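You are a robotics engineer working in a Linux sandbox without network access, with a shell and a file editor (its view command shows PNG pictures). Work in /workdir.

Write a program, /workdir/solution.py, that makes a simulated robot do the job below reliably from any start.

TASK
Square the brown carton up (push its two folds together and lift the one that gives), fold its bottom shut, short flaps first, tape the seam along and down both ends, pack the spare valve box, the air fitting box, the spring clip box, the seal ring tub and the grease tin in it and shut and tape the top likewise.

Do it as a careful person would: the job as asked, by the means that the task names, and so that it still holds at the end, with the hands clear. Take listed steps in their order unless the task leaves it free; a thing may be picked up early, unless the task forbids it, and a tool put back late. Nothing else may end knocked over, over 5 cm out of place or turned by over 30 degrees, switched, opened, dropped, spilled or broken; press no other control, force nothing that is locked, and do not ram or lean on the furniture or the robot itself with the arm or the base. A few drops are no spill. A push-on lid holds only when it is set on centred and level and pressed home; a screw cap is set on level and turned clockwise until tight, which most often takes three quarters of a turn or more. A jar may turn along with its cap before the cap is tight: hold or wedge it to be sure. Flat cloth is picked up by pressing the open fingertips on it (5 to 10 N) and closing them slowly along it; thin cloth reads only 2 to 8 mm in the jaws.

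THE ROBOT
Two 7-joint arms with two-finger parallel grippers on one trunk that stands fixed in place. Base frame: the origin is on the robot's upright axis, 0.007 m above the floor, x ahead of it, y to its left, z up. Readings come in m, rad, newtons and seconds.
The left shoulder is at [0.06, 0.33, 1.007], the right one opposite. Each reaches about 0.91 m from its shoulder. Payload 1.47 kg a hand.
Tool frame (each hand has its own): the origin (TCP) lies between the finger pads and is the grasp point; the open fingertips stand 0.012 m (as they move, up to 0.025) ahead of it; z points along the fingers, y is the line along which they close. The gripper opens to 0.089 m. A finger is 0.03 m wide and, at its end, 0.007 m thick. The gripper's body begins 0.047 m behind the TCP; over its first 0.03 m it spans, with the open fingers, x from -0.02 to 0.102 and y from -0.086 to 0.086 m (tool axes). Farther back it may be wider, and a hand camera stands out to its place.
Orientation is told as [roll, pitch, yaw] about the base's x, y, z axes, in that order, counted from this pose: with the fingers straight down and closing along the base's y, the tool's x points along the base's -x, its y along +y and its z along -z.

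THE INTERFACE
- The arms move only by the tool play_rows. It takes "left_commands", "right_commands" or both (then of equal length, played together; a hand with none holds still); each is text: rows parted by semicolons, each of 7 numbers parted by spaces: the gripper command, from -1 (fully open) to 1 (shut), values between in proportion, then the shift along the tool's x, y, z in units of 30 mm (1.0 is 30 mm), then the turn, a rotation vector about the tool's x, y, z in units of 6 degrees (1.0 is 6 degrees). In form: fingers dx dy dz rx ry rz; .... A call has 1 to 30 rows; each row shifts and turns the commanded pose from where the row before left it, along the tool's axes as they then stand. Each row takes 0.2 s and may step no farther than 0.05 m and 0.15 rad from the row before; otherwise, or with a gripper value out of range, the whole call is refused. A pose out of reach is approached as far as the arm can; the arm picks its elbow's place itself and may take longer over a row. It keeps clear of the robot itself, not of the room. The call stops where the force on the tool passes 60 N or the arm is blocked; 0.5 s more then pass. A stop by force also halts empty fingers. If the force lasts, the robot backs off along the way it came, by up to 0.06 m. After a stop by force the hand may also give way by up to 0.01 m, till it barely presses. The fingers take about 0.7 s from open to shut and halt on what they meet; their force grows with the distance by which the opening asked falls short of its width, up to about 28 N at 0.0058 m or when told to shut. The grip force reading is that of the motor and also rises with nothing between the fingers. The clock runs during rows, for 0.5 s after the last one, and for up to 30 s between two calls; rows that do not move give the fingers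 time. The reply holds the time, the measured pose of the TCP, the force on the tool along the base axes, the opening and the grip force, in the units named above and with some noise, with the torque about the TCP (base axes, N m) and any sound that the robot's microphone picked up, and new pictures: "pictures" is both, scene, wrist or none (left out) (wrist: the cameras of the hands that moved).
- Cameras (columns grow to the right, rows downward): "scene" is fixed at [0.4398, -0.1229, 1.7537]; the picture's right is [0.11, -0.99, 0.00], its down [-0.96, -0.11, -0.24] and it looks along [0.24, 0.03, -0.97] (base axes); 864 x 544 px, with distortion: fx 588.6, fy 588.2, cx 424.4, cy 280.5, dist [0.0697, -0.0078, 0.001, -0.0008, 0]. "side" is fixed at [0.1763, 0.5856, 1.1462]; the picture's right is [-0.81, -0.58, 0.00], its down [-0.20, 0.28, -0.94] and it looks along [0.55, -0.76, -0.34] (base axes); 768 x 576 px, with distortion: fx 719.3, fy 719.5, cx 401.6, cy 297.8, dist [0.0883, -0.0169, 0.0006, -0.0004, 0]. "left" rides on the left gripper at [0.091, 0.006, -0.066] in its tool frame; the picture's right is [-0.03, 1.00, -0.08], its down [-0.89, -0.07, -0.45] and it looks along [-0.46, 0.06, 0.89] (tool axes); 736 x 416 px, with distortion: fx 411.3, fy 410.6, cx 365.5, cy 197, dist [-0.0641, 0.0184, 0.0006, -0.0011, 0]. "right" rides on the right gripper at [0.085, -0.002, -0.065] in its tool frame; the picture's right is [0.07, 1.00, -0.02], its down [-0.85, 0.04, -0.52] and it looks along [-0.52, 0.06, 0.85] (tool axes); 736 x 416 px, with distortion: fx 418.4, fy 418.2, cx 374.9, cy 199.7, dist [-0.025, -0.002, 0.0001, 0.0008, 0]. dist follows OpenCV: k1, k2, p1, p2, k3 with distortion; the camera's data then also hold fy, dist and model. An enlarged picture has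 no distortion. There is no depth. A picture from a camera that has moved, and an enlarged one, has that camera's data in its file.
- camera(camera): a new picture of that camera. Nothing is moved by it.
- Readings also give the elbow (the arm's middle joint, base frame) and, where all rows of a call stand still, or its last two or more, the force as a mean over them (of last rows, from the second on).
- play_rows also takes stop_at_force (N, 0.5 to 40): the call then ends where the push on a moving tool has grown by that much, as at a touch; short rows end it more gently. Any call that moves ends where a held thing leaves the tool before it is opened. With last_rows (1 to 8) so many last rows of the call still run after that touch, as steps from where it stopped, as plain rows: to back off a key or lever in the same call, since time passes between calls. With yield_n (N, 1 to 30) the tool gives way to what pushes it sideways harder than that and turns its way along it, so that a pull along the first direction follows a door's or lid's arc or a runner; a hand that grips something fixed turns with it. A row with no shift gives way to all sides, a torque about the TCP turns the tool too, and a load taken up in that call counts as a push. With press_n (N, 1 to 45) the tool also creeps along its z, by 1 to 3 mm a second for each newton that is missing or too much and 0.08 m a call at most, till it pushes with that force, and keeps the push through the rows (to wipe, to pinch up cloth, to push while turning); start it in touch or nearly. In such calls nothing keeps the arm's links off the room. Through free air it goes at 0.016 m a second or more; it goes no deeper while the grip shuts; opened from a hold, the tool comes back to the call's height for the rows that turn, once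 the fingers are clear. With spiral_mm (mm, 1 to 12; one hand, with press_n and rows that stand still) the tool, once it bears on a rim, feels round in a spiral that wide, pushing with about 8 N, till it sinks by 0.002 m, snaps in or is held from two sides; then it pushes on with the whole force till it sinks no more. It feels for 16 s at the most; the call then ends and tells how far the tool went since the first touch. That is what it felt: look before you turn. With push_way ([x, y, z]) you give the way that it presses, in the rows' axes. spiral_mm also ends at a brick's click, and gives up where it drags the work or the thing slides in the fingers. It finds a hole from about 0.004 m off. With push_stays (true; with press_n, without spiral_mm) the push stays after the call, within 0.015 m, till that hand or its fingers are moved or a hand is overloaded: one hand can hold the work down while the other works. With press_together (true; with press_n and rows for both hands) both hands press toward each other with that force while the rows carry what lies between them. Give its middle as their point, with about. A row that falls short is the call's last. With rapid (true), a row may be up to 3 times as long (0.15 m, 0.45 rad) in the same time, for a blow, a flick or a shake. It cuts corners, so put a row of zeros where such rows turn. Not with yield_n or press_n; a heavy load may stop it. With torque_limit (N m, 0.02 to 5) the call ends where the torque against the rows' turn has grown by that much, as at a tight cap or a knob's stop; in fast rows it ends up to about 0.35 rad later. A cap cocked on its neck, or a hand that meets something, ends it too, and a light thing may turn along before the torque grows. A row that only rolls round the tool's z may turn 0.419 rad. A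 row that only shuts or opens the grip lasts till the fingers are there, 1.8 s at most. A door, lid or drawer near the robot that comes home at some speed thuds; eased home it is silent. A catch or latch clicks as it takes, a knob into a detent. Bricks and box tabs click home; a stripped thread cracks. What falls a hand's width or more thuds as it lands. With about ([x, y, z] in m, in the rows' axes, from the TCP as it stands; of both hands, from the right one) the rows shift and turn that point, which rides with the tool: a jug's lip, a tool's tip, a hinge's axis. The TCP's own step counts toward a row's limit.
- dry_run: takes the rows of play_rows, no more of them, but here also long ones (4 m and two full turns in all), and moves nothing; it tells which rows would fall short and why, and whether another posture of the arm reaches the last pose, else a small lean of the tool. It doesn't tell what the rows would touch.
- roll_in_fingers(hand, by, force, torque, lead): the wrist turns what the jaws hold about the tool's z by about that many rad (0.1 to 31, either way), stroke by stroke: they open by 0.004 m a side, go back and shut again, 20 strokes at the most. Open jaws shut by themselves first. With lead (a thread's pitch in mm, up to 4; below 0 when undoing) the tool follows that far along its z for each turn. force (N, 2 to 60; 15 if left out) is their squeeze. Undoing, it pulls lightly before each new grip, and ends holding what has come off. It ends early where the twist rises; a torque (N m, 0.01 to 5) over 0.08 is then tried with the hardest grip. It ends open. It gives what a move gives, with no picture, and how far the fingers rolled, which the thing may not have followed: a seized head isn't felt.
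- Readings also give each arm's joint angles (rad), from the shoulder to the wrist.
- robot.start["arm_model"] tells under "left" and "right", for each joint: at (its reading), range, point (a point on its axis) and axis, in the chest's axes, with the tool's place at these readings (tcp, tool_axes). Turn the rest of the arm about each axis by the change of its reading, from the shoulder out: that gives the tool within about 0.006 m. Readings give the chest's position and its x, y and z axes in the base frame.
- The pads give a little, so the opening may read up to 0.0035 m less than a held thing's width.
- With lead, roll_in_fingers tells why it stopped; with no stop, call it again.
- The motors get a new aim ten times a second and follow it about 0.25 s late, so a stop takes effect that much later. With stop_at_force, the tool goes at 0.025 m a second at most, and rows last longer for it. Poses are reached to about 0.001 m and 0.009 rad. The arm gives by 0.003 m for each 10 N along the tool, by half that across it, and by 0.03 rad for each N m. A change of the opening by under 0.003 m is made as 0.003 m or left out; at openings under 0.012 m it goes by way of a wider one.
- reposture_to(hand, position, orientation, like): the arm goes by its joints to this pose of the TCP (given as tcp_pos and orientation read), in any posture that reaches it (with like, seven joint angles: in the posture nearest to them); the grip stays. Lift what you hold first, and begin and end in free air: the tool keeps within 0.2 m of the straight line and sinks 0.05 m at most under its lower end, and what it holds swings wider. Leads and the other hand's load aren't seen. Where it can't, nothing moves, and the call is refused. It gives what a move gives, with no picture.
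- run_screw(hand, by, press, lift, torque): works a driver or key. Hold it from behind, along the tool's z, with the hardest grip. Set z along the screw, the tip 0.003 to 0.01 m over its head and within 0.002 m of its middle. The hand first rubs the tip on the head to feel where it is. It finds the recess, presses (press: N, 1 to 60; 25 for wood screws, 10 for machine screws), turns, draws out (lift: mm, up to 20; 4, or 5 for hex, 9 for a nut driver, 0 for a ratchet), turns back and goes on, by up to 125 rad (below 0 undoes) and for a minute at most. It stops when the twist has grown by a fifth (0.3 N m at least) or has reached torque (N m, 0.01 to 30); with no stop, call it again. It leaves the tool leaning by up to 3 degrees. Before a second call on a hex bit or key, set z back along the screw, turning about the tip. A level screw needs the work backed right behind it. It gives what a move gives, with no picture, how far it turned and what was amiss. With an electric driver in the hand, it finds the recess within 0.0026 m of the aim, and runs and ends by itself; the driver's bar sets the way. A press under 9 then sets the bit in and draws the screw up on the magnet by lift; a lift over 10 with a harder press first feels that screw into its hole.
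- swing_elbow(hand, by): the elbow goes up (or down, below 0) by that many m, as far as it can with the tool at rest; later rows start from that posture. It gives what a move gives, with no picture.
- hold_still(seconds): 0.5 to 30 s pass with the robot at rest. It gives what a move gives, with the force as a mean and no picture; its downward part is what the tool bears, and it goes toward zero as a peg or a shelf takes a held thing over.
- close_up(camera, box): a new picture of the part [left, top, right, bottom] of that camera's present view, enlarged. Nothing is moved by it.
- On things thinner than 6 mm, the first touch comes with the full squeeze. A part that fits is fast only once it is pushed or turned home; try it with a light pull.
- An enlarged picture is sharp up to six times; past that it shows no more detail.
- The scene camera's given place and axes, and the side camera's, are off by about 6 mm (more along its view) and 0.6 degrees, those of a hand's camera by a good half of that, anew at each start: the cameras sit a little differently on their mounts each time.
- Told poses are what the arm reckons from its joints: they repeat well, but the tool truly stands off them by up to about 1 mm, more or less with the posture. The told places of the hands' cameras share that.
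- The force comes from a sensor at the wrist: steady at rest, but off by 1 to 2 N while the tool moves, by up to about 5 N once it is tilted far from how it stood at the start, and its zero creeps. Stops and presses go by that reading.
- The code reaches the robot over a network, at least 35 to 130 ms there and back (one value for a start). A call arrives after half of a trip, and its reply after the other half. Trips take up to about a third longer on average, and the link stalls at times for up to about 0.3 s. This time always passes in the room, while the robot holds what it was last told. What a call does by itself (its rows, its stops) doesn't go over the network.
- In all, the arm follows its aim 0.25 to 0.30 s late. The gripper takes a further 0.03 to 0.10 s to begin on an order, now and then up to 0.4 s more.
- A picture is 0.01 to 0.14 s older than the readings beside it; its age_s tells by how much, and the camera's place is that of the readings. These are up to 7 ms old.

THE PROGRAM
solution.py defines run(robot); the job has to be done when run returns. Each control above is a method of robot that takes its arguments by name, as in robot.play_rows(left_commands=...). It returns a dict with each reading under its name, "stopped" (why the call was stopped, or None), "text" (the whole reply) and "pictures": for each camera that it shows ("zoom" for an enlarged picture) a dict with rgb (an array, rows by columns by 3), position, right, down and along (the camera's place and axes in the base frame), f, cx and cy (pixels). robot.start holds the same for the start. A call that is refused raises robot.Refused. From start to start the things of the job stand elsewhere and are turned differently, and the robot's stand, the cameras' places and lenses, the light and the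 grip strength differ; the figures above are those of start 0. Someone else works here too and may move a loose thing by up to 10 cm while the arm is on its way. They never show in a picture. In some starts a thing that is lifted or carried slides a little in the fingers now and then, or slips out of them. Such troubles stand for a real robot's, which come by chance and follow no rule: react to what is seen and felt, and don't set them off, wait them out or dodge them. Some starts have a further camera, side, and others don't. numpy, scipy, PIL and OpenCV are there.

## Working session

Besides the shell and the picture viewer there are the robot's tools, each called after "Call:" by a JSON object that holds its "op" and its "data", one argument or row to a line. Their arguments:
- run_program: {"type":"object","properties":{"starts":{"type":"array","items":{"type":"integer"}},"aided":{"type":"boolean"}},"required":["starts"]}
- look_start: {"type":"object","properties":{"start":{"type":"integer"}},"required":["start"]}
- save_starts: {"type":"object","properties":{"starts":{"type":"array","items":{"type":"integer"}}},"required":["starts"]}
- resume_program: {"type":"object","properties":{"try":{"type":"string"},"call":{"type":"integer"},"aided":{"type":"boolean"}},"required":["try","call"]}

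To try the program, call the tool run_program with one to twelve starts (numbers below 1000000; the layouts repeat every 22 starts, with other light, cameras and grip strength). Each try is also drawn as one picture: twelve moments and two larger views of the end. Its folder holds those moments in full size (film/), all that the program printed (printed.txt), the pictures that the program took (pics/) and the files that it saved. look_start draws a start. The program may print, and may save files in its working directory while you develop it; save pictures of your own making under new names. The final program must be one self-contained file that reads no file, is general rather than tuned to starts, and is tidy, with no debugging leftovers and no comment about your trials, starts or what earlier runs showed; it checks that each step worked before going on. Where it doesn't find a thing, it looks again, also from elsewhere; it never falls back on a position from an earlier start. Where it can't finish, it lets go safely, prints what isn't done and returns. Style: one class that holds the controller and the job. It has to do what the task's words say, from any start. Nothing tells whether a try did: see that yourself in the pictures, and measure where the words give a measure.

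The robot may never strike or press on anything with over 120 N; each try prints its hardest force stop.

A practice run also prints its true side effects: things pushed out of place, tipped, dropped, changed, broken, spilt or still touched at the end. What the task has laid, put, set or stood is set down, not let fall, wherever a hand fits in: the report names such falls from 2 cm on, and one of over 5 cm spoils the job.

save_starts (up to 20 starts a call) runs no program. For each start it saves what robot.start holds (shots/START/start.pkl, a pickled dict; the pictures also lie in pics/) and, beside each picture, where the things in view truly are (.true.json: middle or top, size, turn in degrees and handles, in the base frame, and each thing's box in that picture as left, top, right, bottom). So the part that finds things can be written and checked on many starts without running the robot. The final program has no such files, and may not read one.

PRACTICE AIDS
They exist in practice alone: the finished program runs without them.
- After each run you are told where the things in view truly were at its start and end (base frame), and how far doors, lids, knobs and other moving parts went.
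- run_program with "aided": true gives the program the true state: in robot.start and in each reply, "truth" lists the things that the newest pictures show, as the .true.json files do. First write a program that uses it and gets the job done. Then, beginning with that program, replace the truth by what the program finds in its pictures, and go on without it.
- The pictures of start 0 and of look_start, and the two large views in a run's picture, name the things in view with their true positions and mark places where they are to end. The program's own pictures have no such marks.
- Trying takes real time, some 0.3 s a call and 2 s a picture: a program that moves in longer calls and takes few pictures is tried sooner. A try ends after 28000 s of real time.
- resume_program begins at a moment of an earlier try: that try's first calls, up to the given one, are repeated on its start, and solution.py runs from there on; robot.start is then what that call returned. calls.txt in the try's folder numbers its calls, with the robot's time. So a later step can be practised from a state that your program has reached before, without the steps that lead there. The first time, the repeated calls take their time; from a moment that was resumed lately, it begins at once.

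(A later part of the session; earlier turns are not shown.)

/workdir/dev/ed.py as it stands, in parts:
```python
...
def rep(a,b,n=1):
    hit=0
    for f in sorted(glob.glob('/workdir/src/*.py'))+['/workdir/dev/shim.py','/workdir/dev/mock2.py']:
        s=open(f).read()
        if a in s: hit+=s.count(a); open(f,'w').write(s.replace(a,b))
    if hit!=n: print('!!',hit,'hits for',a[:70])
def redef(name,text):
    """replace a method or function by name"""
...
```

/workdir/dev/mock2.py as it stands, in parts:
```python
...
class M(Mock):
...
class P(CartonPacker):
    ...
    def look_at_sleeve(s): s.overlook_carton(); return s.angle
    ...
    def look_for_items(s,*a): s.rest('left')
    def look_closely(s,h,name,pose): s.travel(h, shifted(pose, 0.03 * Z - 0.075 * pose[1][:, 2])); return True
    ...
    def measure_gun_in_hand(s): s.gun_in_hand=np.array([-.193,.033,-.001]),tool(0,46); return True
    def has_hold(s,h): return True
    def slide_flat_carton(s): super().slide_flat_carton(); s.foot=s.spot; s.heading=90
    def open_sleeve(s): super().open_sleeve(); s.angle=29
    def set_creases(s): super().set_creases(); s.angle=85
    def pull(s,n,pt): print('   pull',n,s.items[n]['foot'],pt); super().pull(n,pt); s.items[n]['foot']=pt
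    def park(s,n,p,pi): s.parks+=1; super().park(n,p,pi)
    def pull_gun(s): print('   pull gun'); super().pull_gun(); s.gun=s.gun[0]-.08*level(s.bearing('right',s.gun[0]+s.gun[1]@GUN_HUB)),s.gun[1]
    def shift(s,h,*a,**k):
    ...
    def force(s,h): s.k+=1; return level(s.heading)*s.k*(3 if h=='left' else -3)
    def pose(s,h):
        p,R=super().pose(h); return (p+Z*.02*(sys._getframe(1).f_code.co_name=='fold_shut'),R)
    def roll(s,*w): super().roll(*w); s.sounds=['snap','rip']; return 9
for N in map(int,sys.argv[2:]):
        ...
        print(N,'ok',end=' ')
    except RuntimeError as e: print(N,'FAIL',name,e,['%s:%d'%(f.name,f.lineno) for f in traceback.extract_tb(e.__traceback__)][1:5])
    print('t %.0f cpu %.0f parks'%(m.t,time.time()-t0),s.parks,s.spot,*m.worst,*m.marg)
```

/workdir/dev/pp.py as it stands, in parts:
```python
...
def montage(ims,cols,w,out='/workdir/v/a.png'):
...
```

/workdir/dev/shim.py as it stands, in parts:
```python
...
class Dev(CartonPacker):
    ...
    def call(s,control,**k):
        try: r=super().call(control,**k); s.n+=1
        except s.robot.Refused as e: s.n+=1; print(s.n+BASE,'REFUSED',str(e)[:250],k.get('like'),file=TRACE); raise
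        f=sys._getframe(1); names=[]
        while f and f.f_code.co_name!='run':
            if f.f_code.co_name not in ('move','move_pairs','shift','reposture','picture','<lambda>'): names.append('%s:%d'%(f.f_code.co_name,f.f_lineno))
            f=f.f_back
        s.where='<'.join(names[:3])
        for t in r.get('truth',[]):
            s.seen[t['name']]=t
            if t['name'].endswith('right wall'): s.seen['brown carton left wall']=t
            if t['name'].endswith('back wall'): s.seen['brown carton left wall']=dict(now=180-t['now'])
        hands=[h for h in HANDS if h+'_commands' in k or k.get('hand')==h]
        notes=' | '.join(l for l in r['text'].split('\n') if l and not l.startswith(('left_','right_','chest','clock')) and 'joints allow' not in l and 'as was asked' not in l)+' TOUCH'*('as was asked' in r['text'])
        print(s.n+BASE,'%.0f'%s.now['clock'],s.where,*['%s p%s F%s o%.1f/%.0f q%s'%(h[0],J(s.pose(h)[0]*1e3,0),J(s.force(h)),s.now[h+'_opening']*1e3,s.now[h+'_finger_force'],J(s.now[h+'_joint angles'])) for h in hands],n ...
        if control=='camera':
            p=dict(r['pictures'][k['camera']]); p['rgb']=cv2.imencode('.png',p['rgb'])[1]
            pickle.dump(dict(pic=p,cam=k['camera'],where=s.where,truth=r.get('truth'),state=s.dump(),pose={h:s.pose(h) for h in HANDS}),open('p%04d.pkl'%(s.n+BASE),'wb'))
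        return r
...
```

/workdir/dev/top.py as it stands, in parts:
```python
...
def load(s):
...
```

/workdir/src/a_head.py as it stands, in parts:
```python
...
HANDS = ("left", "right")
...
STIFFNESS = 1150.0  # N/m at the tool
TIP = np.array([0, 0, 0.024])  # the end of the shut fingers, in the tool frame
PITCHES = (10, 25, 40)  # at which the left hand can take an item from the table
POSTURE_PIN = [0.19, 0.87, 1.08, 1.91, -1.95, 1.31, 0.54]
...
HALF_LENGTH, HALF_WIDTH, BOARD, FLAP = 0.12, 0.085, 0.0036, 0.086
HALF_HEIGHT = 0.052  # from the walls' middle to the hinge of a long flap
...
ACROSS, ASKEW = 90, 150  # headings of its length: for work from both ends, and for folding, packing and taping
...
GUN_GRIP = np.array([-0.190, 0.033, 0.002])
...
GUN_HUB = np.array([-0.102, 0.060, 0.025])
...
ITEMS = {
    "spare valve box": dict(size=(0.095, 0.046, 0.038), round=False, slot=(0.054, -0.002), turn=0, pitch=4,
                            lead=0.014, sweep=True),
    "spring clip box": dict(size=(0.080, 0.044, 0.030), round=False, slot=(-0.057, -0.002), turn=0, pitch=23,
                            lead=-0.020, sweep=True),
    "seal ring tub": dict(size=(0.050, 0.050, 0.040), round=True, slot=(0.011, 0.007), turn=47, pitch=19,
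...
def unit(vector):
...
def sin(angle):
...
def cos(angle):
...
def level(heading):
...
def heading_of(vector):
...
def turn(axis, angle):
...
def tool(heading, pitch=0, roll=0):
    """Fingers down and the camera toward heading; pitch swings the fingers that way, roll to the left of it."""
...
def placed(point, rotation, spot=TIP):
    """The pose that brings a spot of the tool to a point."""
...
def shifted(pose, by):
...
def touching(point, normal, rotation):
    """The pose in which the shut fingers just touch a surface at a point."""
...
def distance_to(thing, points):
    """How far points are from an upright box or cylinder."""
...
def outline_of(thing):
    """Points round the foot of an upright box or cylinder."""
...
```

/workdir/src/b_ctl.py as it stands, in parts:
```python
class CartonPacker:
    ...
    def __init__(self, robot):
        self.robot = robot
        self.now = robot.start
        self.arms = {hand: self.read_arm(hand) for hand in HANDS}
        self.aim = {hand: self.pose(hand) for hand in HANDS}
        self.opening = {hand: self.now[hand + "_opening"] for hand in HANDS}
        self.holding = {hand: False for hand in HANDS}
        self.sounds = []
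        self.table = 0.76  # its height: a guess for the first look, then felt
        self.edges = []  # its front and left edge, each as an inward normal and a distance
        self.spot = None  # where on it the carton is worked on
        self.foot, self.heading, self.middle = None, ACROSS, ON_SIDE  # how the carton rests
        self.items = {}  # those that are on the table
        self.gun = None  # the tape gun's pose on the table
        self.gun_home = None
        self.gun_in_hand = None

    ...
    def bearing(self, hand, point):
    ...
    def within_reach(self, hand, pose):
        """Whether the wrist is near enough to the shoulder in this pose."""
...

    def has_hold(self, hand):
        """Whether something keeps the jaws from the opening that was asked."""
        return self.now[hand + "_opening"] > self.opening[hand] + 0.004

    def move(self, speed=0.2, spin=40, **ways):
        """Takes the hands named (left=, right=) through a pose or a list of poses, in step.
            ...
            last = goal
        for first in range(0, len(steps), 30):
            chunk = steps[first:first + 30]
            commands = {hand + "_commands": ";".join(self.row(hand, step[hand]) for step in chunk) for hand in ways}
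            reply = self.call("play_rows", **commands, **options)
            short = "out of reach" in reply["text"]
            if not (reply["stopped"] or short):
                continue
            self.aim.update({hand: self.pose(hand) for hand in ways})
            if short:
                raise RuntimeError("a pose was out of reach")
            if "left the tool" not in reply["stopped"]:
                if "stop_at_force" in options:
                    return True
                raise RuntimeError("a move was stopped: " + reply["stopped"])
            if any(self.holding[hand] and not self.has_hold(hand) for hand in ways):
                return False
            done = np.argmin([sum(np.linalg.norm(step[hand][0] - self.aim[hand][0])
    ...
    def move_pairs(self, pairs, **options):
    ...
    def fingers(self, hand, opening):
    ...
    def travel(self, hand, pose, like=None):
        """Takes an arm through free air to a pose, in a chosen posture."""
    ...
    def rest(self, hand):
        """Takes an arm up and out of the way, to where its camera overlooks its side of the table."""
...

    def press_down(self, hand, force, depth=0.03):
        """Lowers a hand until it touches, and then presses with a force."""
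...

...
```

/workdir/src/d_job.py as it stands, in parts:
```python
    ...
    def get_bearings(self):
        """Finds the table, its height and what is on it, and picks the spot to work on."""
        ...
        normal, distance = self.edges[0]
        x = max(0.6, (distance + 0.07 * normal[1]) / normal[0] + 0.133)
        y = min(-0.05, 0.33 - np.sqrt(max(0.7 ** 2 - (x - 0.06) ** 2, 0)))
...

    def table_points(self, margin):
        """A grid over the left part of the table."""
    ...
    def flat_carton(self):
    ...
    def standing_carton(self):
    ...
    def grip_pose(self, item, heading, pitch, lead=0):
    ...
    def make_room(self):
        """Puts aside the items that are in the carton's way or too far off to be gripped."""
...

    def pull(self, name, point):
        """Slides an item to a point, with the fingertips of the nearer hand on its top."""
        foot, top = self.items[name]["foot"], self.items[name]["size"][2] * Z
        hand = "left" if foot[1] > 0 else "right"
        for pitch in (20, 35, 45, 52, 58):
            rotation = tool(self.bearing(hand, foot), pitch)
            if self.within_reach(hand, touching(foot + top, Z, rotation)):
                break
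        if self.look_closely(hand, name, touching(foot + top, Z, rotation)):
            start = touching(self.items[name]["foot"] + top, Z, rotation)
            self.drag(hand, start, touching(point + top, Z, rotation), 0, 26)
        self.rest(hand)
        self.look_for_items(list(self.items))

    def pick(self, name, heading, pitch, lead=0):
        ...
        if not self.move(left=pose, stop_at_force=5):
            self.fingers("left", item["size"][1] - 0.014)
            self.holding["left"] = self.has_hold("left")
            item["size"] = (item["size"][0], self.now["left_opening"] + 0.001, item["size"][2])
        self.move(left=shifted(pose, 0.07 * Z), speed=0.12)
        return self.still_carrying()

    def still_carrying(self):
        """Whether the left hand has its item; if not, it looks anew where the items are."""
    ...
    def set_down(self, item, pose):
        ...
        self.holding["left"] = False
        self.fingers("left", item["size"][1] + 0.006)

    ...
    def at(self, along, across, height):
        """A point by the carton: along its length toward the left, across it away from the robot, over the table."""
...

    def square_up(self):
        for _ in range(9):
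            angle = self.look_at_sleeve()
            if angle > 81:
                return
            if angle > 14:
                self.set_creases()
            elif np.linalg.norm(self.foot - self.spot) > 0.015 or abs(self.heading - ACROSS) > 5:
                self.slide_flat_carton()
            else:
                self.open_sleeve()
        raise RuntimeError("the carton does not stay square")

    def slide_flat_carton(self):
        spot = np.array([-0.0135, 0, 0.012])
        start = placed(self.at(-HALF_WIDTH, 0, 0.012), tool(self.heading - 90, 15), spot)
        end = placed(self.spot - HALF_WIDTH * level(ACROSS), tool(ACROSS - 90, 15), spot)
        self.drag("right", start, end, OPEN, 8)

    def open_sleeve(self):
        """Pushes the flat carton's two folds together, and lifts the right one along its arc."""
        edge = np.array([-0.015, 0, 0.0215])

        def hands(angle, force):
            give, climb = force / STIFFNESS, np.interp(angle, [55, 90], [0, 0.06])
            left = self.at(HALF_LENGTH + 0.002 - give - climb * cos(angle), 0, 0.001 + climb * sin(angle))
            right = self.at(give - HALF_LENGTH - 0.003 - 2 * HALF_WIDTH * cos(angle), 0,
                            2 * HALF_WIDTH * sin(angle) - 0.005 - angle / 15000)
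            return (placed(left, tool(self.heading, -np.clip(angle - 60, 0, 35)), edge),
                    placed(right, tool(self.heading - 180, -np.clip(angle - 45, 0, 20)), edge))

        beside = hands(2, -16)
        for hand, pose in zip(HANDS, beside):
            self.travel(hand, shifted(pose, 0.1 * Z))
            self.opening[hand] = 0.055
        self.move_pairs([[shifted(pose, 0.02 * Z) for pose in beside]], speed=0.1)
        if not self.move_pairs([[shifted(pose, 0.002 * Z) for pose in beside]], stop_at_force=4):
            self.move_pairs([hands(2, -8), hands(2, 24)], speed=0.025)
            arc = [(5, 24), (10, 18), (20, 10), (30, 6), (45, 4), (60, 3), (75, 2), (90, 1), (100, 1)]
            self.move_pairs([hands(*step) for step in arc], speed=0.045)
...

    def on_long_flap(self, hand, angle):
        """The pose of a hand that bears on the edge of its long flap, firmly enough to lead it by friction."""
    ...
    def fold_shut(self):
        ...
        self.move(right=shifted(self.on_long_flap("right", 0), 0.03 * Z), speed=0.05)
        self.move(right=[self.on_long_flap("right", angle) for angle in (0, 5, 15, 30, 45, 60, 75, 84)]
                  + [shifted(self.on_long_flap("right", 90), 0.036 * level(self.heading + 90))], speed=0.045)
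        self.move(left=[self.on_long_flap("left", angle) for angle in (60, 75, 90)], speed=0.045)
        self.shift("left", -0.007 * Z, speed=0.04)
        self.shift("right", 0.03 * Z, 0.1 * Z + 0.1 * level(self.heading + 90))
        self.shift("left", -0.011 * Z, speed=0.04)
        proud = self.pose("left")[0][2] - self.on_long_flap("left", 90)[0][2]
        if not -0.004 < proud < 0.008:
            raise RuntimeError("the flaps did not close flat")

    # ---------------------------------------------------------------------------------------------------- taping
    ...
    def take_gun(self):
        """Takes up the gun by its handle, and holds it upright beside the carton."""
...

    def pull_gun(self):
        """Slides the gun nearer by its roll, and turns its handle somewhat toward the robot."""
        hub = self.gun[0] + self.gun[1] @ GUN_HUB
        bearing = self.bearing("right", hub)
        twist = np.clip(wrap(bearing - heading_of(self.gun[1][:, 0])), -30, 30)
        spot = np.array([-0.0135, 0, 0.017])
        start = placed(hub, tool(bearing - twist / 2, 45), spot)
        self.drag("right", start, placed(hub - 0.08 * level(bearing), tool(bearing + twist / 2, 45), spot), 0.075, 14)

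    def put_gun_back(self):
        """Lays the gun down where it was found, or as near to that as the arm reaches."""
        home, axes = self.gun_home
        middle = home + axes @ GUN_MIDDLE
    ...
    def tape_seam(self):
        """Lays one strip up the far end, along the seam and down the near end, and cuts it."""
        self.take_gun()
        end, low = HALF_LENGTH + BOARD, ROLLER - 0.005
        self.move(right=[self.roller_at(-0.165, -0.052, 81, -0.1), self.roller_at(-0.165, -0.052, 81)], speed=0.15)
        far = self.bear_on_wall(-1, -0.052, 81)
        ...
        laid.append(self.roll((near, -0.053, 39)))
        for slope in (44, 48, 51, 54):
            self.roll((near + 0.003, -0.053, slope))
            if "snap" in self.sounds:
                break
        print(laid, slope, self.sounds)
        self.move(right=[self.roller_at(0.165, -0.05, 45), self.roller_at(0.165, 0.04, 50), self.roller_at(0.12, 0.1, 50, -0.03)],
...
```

View /workdir/v/a.png

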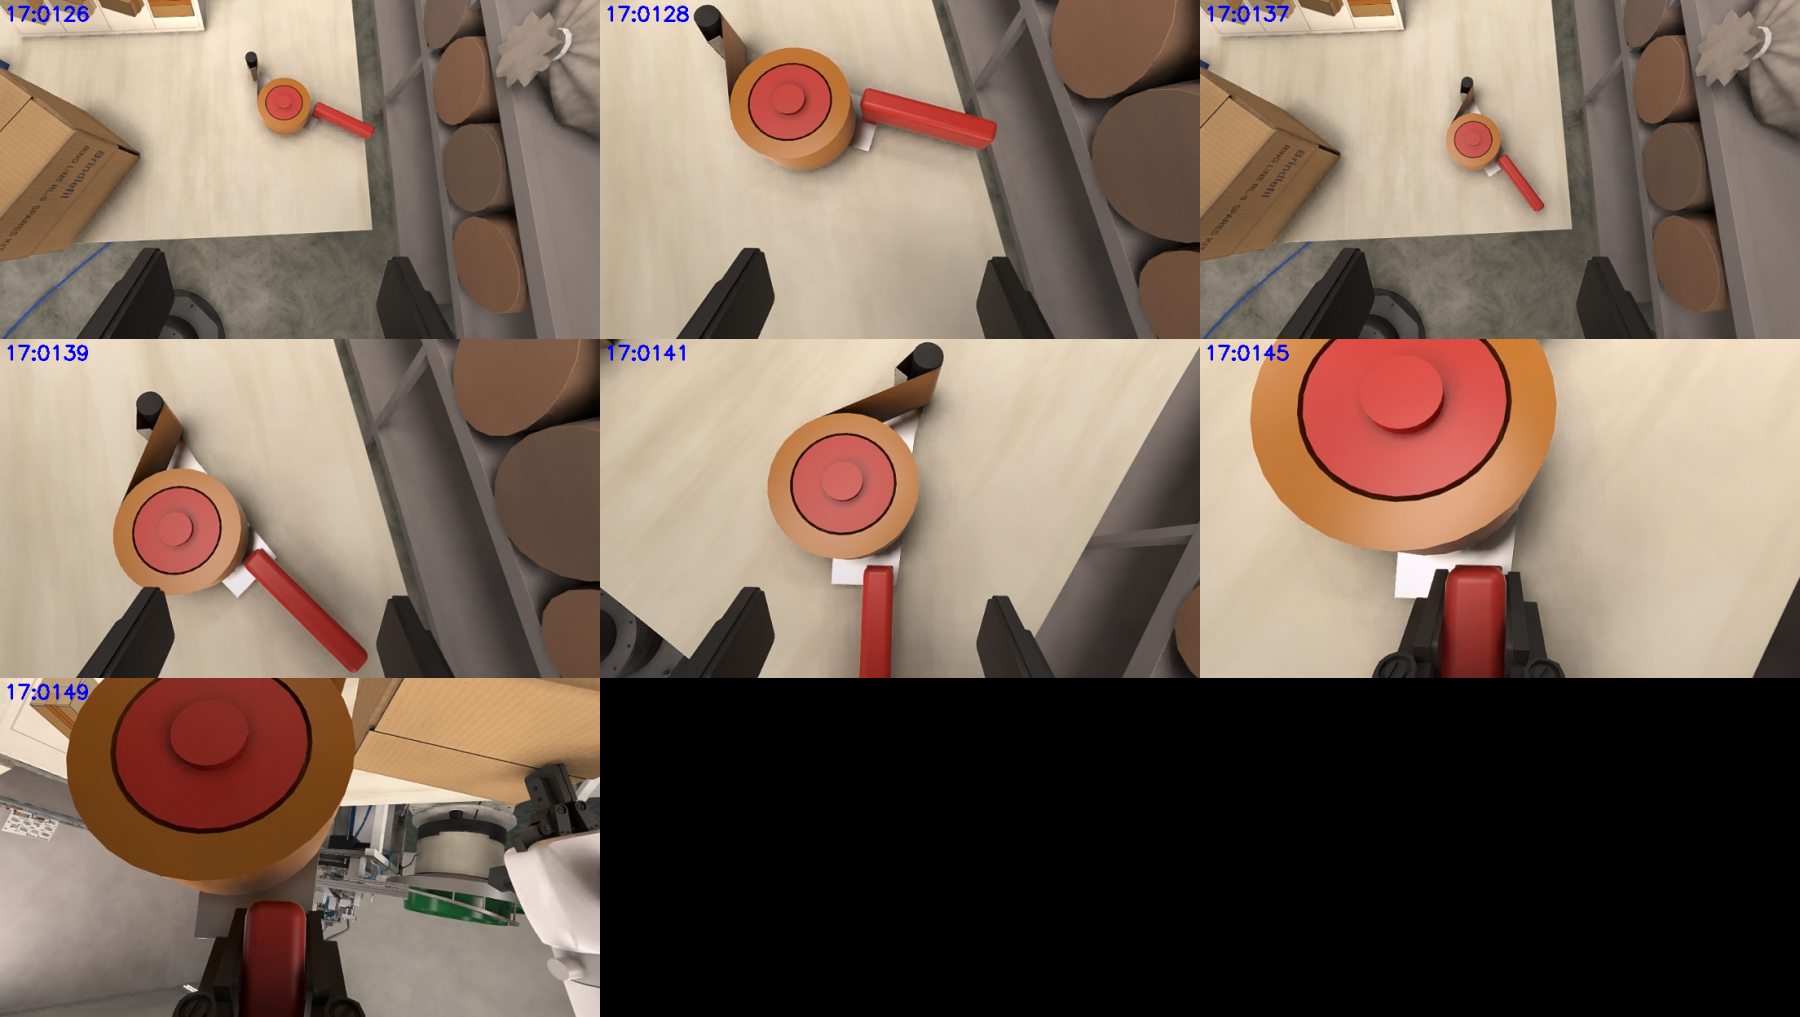

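```bash
cd /workdir && python3 - <<'E'
import sys; sys.path.insert(0,'dev')
from ed import *
redef('has_hold','''
    def has_hold(self, hand):
        return self.now[hand + "_opening"] > 0.004 and self.now[hand + "_finger_force"] > 1.5
''')
rep('''            self.aim.update({hand: self.pose(hand) for hand in ways})
''','''            self.aim = {hand: self.pose(hand) for hand in HANDS}
''')
redef('press_down','')
redef('drag','''
    def drag(self, hand, top, to_edge, way):
        """Slides a thing by a vector: hooked behind its edge or, where that is too far off, by pressing on its top."""
        aside = abs(sin(self.bearing(hand, top) - heading_of(way)))
        hook = top - (to_edge + 0.009 + 0.016 * aside) * unit(way) - 0.007 * Z
        for point, pitch in itertools.product((hook, top), (20, 35, 45, 52, 58)):
            pose = touching(point, Z, tool(self.bearing(hand, point), pitch))
            if self.within_reach(hand, pose):
                break
        self.travel(hand, shifted(pose, 0.09 * Z))
        self.opening[hand] = 0.02
        self.move(**{hand: shifted(pose, 0.02 * Z)}, speed=0.1)
        if self.move(**{hand: pose if point is hook else shifted(pose, -0.01 * Z)}, stop_at_force=3):
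            self.shift(hand, -0.021 * Z, speed=0.04)
        self.shift(hand, way + 0.009 * unit(way), speed=0.07)
        self.shift(hand, 0.1 * Z)
''')
redef('pull','''
    def pull(self, name, point):
        """Slides an item to a point, with the nearer hand."""
        foot = self.items[name]["foot"]
        hand = "left" if foot[1] > 0 else "right"
        if self.look_closely(hand, name, self.grip_pose(self.items[name], self.bearing(hand, foot), 45, -0.03)):
            item = self.items[name]
            way = point - item["foot"]
            behind = np.arange(0, 0.07, 0.002)
            to_edge = behind[distance_to(item, item["foot"] - np.outer(behind, unit(way))) < 0.003].max()
            self.drag(hand, item["foot"] + item["size"][2] * Z, to_edge, way)
        self.rest(hand)
        self.look_for_items(list(self.items))
''')
rep('''            self.fingers("left", item["size"][1] - 0.014)
            self.holding["left"] = self.has_hold("left")
            item["size"] = (item["size"][0], self.now["left_opening"] + 0.001, item["size"][2])
        self.move(left=shifted(pose, 0.07 * Z), speed=0.12)
        return self.still_carrying()
''','''            self.grip(item)
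        self.move(left=shifted(pose, 0.07 * Z), speed=0.12)
        return self.still_carrying()

    def grip(self, item):
        """Closes the left fingers on an item; on a box no harder than it takes, since its card would crush."""
        for squeeze in [0.008] if item["round"] else np.arange(0.003, 0.008, 0.0012):
            self.fingers("left", item["size"][1] - squeeze)
            if self.now["left_finger_force"] > 5.5:
                self.holding["left"] = True
                return
            self.fingers("left", item["size"][1] + 0.004)
''')
rep('''        self.fingers("left", item["size"][1] + 0.006)''','''        self.fingers("left", item["size"][1] + 0.007)''')
rep('PITCHES = (10, 25, 40)','PITCHES = (10, 25, 40)')
rep('x = max(0.6, (distance','x = max(0.615, (distance')
redef('square_up','''
    def square_up(self):
        for _ in range(9):
            angle = self.look_at_sleeve()
            if angle > 81:
                return
            if angle > 14:
                self.set_creases()
            elif self.within_reach("left", self.at_folds(2, -16)[0]):
                self.open_sleeve()
            else:
                self.push_flat_carton()
        raise RuntimeError("the carton does not stay square")

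    def at_folds(self, angle, force):
        """The poses in which the hands push on the sleeve's two folds with a force, while it is open by an angle."""
        edge, give, climb = np.array([-0.015, 0, 0.0215]), force / STIFFNESS, np.interp(angle, [55, 90], [0, 0.06])
        left = self.at(HALF_LENGTH + 0.002 - give - climb * cos(angle), 0, 0.001 + climb * sin(angle))
        right = self.at(give - HALF_LENGTH - 0.003 - 2 * HALF_WIDTH * cos(angle), 0,
                        2 * HALF_WIDTH * sin(angle) - 0.005 - angle / 15000)
        return (placed(left, tool(self.heading, -np.clip(angle - 60, 0, 35)), edge),
                placed(right, tool(self.heading - 180, -np.clip(angle - 45, 0, 20)), edge))
''')
redef('slide_flat_carton','''
    def push_flat_carton(self):
        """Pushes the flat carton by its right fold toward the left hand, and steers it straight."""
        length = max(self.spot[1] - self.foot[1], 0.03)
        steer = np.clip(ACROSS + 4 - self.heading, -120 * length, 120 * length)
        beside, way = self.at_folds(2, -16)[1], [self.at_folds(2, 0)[1]]
        for part in np.linspace(0.1, 0.9, 5):
            step = length / 5 * level(self.heading + part * steer - 0.21 * steer / length)
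            way.append((way[-1][0] + step, turn(Z, steer / 5) @ way[-1][1]))
        self.travel("right", shifted(beside, 0.1 * Z))
        self.opening["right"] = 0.07
        self.move(right=shifted(beside, 0.02 * Z), speed=0.1)
        if not self.move(right=beside, stop_at_force=4):
            self.move(right=way, speed=0.06)
        self.shift("right", -0.01 * Y, 0.1 * Z)
''')
redef('open_sleeve','''
    def open_sleeve(self):
        """Slides the flat carton to the spot by its folds, pushes them together and lifts the right one."""
        beside = self.at_folds(2, -16)
        for hand, pose in zip(HANDS[::-1], beside[::-1]):
            self.travel(hand, shifted(pose, 0.08 * Z - 0.02 * X))
            self.opening[hand] = 0.055
        self.move_pairs([[shifted(pose, 0.02 * Z) for pose in beside]], speed=0.1)
        if not self.move_pairs([[shifted(pose, 0.002 * Z) for pose in beside]], stop_at_force=4):
            self.move_pairs([self.at_folds(2, -8), self.at_folds(2, 7)], speed=0.025)
            self.foot, self.heading = self.spot, ACROSS
            self.move_pairs([self.at_folds(2, 7)], speed=0.06, spin=10)
            self.move_pairs([self.at_folds(2, 24)], speed=0.025)
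            arc = [(5, 24), (10, 18), (20, 10), (30, 6), (45, 4), (60, 3), (75, 2), (90, 1), (100, 1)]
            self.move_pairs([self.at_folds(*step) for step in arc], speed=0.045)
            self.move_pairs([self.at_folds(angle, -4) for angle in (85, 70, 55, 40)] + [self.at_folds(25, -25)], speed=0.1)
        self.move(**{hand: shifted(self.aim[hand], 0.15 * Z + side * 0.03 * level(self.heading) - 0.02 * X)
                     for hand, side in zip(HANDS, (1, -1))})
        self.rest("left")
''')
redef('on_long_flap','''
    def on_long_flap(self, hand, angle, inset=None, gap=0):
        """The pose of a hand on its long flap: on the edge, firmly enough to lead it by friction, or inset from it."""
        if hand == "left":
            side, along, rotation = 1, 0.07, tool(self.heading - 90, 0, -20)
        else:
            side, along, rotation = -1, -0.03, tool(self.heading + 90, -22)
        radius = FLAP - (inset or np.interp(angle, [0, 30, 60, 90], [0.0095, 0.0055, 0.0025, 0.0005]))
        across = HALF_WIDTH + BOARD / 2 + (BOARD / 2 + gap) * cos(angle) - radius * sin(angle)
        height = self.middle + HALF_HEIGHT + radius * cos(angle) + (BOARD / 2 + gap) * sin(angle)
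        return placed(self.at(along, side * across, height), rotation)
''')
rep('''        self.move(right=[self.on_long_flap("right", angle) for angle in (0, 5, 15, 30, 45, 60, 75, 84)]
                  + [shifted(self.on_long_flap("right", 90), 0.036 * level(self.heading + 90))], speed=0.045)
        self.move(left=[self.on_long_flap("left", angle) for angle in (60, 75, 90)], speed=0.045)
        self.shift("left", -0.007 * Z, speed=0.04)
        self.shift("right", 0.03 * Z, 0.1 * Z + 0.1 * level(self.heading + 90))
        self.shift("left", -0.011 * Z, speed=0.04)
        proud = self.pose("left")[0][2] - self.on_long_flap("left", 90)[0][2]
        if not -0.004 < proud < 0.008:
            raise RuntimeError("the flaps did not close flat")
''','''        self.move(right=[self.on_long_flap("right", angle) for angle in (0, 5, 15, 30, 45, 60, 75, 84, 70, 55)],
                  speed=0.045)

        # Now that it is creased, the right flap is shut by its face, which leaves the seam free for the left one.
        self.move(right=[self.on_long_flap("right", *step) for step in
                         ((48, 0.028, 0.006), (62, 0.03, 0.002), (76, 0.032), (90, 0.032))], speed=0.045)
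        if self.move(left=[self.on_long_flap("left", angle) for angle in (60, 75, 90)], stop_at_force=18):
            raise RuntimeError("a long flap jammed")
        self.shift("left", -0.007 * Z, speed=0.04)
        self.shift("right", 0.03 * Z, 0.1 * Z + 0.1 * level(self.heading + 90))
        self.hold_seam()

    def hold_seam(self):
        """Makes the left hand press firmly on the shut flaps; a stop of either arm takes that pressure off."""
        self.shift("left", (self.force("left")[2] - 20) / STIFFNESS * Z, speed=0.04)
        proud = self.pose("left")[0][2] - self.on_long_flap("left", 90)[0][2]
        if not -0.004 < proud < 0.008:
            raise RuntimeError("the flaps are not shut flat")
''')
rep('''        self.take_gun()
        end, low''','''        self.take_gun()
        self.hold_seam()
        end, low''')
redef('pull_gun','''
    def pull_gun(self):
        """Slides the gun nearer: by its handle if it lies crosswise, which turns it too, or else by its roll."""
        origin, axes = self.gun
        outward = level(self.bearing("right", origin + axes @ GUN_HUB))
        crosswise = outward @ axes[:, 1]
        if abs(crosswise) > 0.5:
            way = unit(outward + np.sign(crosswise) * axes[:, 1])
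            self.drag("right", origin + axes @ [-0.215, GUN_GRIP[1], 0.012], 0.014, -0.06 * way)
        else:
            self.drag("right", origin + axes @ GUN_HUB, 0.053, -0.07 * outward)
''')
rep('''        for slope in (44, 48, 51, 54):
            self.roll((near + 0.003, -0.053, slope))
            if "snap" in self.sounds:
                break
''','''        for slope in (44, 48, 51, 54):
            if "snap" in self.sounds:
                break
            self.roll((near + 0.003, -0.053, slope))
''')
rep('''    def slide_flat_carton(s): super().slide_flat_carton(); s.foot=s.spot; s.heading=90
''','''    def push_flat_carton(s):
        super().push_flat_carton(); p,R=s.aim['right']; s.heading=(heading_of(R[:,0])+180)%360; s.foot=(p+.01*Y+.308*level(s.heading))*[1,1,0]+s.table*Z; s.parks+=100
''')
rep("s.gun=s.gun[0]-.08*level(s.bearing('right',s.gun[0]+s.gun[1]@GUN_HUB)),s.gun[1]","G=turn(Z,-25)@s.gun[1]; s.gun=s.gun[0]+(s.gun[1]-G)@[-.08,.05,0],G")
rep("=='fold_shut'","=='hold_seam'")
rep("    def pose(s,h):\n        p,R=super().pose(h); return (p+Z*.02*(sys._getframe(1).f_code.co_name=='hold_seam'),R)\n","    def hold_seam(s): pass\n")
rep("hands=[h for h in HANDS if h+'_commands' in k or k.get('hand')==h]","hands=[h for h in HANDS if h+'_commands' in k or k.get('hand')==h or (control!='camera' and np.linalg.norm(s.force(h))>6)]")
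E
grep -n "press_down" src/*.py; (python3 dev/mock2.py 3 0 1 2 3 4 5 6 7 8 9 10 > /tmp/m1 & python3 dev/mock2.py 3 11 12 13 14 15 16 17 18 19 20 21 > /tmp/m2; wait); cat /tmp/m1 /tmp/m2 | cut -c1-110
```

```text
0 FAIL make room the items could not be put aside ['make_room:540']
t 225 cpu 1 parks 0 [ 0.6304 -0.0757  0.753 ] 0.372 rest:345<get_bearings:415<<module>:57 0.52 right rest:345<
1 FAIL make room the items could not be put aside ['make_room:540']
t 225 cpu 1 parks 0 [ 0.6591 -0.05    0.768 ] 0.332 rest:345<get_bearings:415<<module>:57 0.74 left get_bearin
2 FAIL make room the items could not be put aside ['make_room:540']
t 337 cpu 1 parks 0 [ 0.615  -0.0966  0.763 ] 0.366 look_closely:35<pick:581<put_aside:562<<genexpr>:5 0.52 ri
3 FAIL make room the items could not be put aside ['make_room:540']
t 225 cpu 1 parks 0 [ 0.623 -0.086  0.765] 0.435 rest:345<get_bearings:415<<module>:57 0.58 right rest:345<get
4 FAIL make room the items could not be put aside ['make_room:540']
t 337 cpu 1 parks 0 [ 0.628  -0.0791  0.762 ] 0.318 rest:345<get_bearings:415<<module>:57 0.63 right rest:345<
5 FAIL make room the items could not be put aside ['make_room:540']
t 225 cpu 1 parks 0 [ 0.6756 -0.05    0.754 ] 0.333 rest:345<get_bearings:415<<module>:57 0.65 right rest:345<
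6 FAIL make room the items could not be put aside ['make_room:540']
t 337 cpu 1 parks 0 [ 0.6217 -0.0878  0.758 ] 0.346 rest:345<get_bearings:415<<module>:57 0.73 right rest:345<
7 FAIL make room the items could not be put aside ['make_room:540']
t 225 cpu 1 parks 0 [ 0.6191 -0.0912  0.764 ] 0.365 look_closely:35<pick:581<put_aside:562<<genexpr>:5 0.48 ri
8 FAIL make room the items could not be put aside ['make_room:540']
t 225 cpu 1 parks 0 [ 0.615  -0.0966  0.767 ] 0.303 rest:345<get_bearings:415<<module>:57 0.63 right rest:345<
9 FAIL make room the items could not be put aside ['make_room:540']
t 337 cpu 1 parks 0 [ 0.6381 -0.0647  0.766 ] 0.352 rest:345<get_bearings:415<<module>:57 0.74 right rest:345<
10 FAIL make room the items could not be put aside ['make_room:540']
t 337 cpu 1 parks 0 [ 0.6416 -0.0595  0.762 ] 0.398 rest:345<get_bearings:415<<module>:57 0.52 right rest:345<
11 FAIL make room the items could not be put aside ['make_room:540']
t 225 cpu 1 parks 0 [ 0.6219 -0.0875  0.763 ] 0.438 fingers:316<grip:597<pick:590<put_aside:562<<genex 0.49 ri
12 FAIL make room the items could not be put aside ['make_room:540']
t 225 cpu 1 parks 0 [ 0.6191 -0.0912  0.765 ] 0.382 rest:345<get_bearings:415<<module>:57 0.75 right rest:345<
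13 FAIL make room the items could not be put aside ['make_room:540']
t 225 cpu 1 parks 0 [ 0.615  -0.0966  0.76  ] 0.372 pick:591<put_aside:562<<genexpr>:545<rearrange:545 0.5 rig
14 FAIL make room the items could not be put aside ['make_room:540']
t 225 cpu 1 parks 0 [ 0.615  -0.0966  0.758 ] 0.414 fingers:316<grip:597<pick:590<put_aside:562<<genex 0.31 ri
15 FAIL make room the items could not be put aside ['make_room:540']
t 225 cpu 1 parks 0 [ 0.6504 -0.05    0.764 ] 0.289 rest:345<get_bearings:415<<module>:57 0.49 right rest:345<
16 FAIL make room the items could not be put aside ['make_room:540']
t 337 cpu 1 parks 0 [ 0.6231 -0.0858  0.767 ] 0.38 look_closely:35<pick:581<put_aside:562<<genexpr>:5 0.52 rig
17 FAIL make room the items could not be put aside ['make_room:540']
t 225 cpu 1 parks 0 [ 0.6679 -0.05    0.752 ] 0.347 rest:345<get_bearings:415<<module>:57 0.71 right rest:345<
18 FAIL make room the items could not be put aside ['make_room:540']
t 337 cpu 1 parks 0 [ 0.615  -0.0966  0.767 ] 0.439 fingers:316<grip:597<pick:590<put_aside:562<<genex 0.39 ri
19 FAIL make room the items could not be put aside ['make_room:540']
t 225 cpu 1 parks 0 [ 0.6617 -0.05    0.762 ] 0.327 rest:345<get_bearings:415<<module>:57 0.73 right rest:345<
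20 FAIL make room the items could not be put aside ['make_room:540']
t 225 cpu 1 parks 0 [ 0.6266 -0.0811  0.75  ] 0.294 rest:345<get_bearings:415<<module>:57 0.49 right rest:345<
21 FAIL make room the items could not be put aside ['make_room:540']
t 337 cpu 2 parks 0 [ 0.6179 -0.0928  0.766 ] 0.305 rest:345<get_bearings:415<<module>:57 0.5 right rest:345<g
```

```bash
cd /workdir && python3 - <<'E'
import sys; sys.path.insert(0,'dev')
from ed import *
rep("    def hold_seam(s): pass\n","    def hold_seam(s): pass\n    def grip(s,i): s.holding['left']=True\n")
rep("print('   pull',n,s.items[n]['foot'],pt); ","print('pull',n.split()[1],round(np.linalg.norm(pt-s.items[n]['foot']),2),end=' '); ")
rep("print('   pull gun')","print('pullgun',end=' ')")
rep("    print('t %.0f cpu %.0f parks'%(m.t,time.time()-t0),s.parks,s.spot,*m.worst,*m.marg)","    print('t %.0f cpu %.0f parks'%(m.t,time.time()-t0),s.parks,*m.worst[:2 if m.worst[0]<.02 else 1],*m.marg[:3 if m.marg[0]<.12 else 1])")
rep("for f in traceback.extract_tb(e.__traceback__)][1:5])","for f in traceback.extract_tb(e.__traceback__)][1:5],end=' ')")
E
cat > dev/mall.sh <<'E'
#!/bin/bash
cd /workdir; export OMP_NUM_THREADS=1; (python3 dev/mock2.py $1 0 1 2 3 4 5 6 7 8 9 10 > /tmp/m1 2>&1 & python3 dev/mock2.py $1 11 12 13 14 15 16 17 18 19 20 21 > /tmp/m2 2>&1; wait); cat /tmp/m1 /tmp/m2 | cut -c1-${2:-170}
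E
chmod +x dev/mall.sh; dev/mall.sh 3
```

```text
pull valve 0.08 0 ok t 133 cpu 0 parks 3 0.127 0.52
1 ok t 127 cpu 0 parks 103 0.127 0.61
pull ring 0.09 2 ok t 158 cpu 1 parks 104 0.127 0.52
pull clip 0.14 3 ok t 146 cpu 1 parks 4 0.127 0.58
4 ok t 128 cpu 0 parks 103 0.127 0.61
5 ok t 117 cpu 0 parks 3 0.127 0.64
pull valve 0.13 6 ok t 136 cpu 1 parks 3 0.127 0.62
7 ok t 130 cpu 0 parks 103 0.127 0.48
pull fitting 0.04 8 ok t 134 cpu 0 parks 3 0.127 0.63
pull valve 0.22 9 ok t 160 cpu 1 parks 104 0.048 0.6
10 ok t 139 cpu 0 parks 104 0.127 0.52
pull clip 0.15 11 FAIL make room there is no room to put the spring clip box aside ['make_room:539', 'rearrange:545', '<genexpr>:545', 'put_aside:561'] t 77 cpu 1 parks 4
12 ok t 107 cpu 0 parks 2 0.127 0.46
13 ok t 140 cpu 1 parks 104 0.126 0.5
pull valve 0.2 14 ok t 160 cpu 1 parks 104 0.113 0.31
15 ok t 117 cpu 0 parks 102 0.127 0.49
16 ok t 141 cpu 1 parks 104 0.127 0.52
pull clip 0.07 17 ok t 123 cpu 0 parks 2 0.127 0.62
18 ok t 128 cpu 0 parks 103 0.127 0.39
19 ok t 117 cpu 0 parks 3 0.127 0.61
20 FAIL make room the items could not be put aside ['make_room:540'] t 213 cpu 4 parks 20 0.294 0.49
21 ok t 106 cpu 0 parks 2 0.127 0.5
```

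```bash
cd /workdir && cat > dev/plan_view.py <<'E'
import sys; A=sys.argv[1:]; sys.argv=['m','0']
exec(open('/workdir/dev/mock2.py').read())
ims=[]
def draw(s,t):
    im=np.full((330,420,3),255,np.uint8); px=lambda P:np.int32(np.stack([(.52-P[:,1])*600,(.98-P[:,0])*600],1))
    for p in px(s.table_points(0)): im[p[1],p[0]]=0
    for n,c in zip(ITEMS,((255,0,0),(0,160,0),(120,120,120),(0,200,230),(0,0,255))):
        if n in s.items: cv2.fillPoly(im,[px(outline_of(s.items[n]))],c)
    for th in (s.flat_carton(),s.standing_carton()): cv2.polylines(im,[px(outline_of(th))],True,(0,80,160))
    cv2.putText(im,t,(5,20),0,.6,0); ims.append(im)
for N in map(int,A):
    m=M(N); TH=load(N)[1]; s=P(m); s.k=s.parks=0; s.get_bearings(); draw(s,str(N))
    try: s.make_room()
    except RuntimeError as e: print(e)
    draw(s,'after')
from pp import montage; montage([i[:,:,::-1] for i in ims],4,420)
E
python3 dev/plan_view.py 11 20 9 6
```

```text
pull clip 0.15 there is no room to put the spring clip box aside
the items could not be put aside
pull valve 0.22 pull valve 0.13 
```

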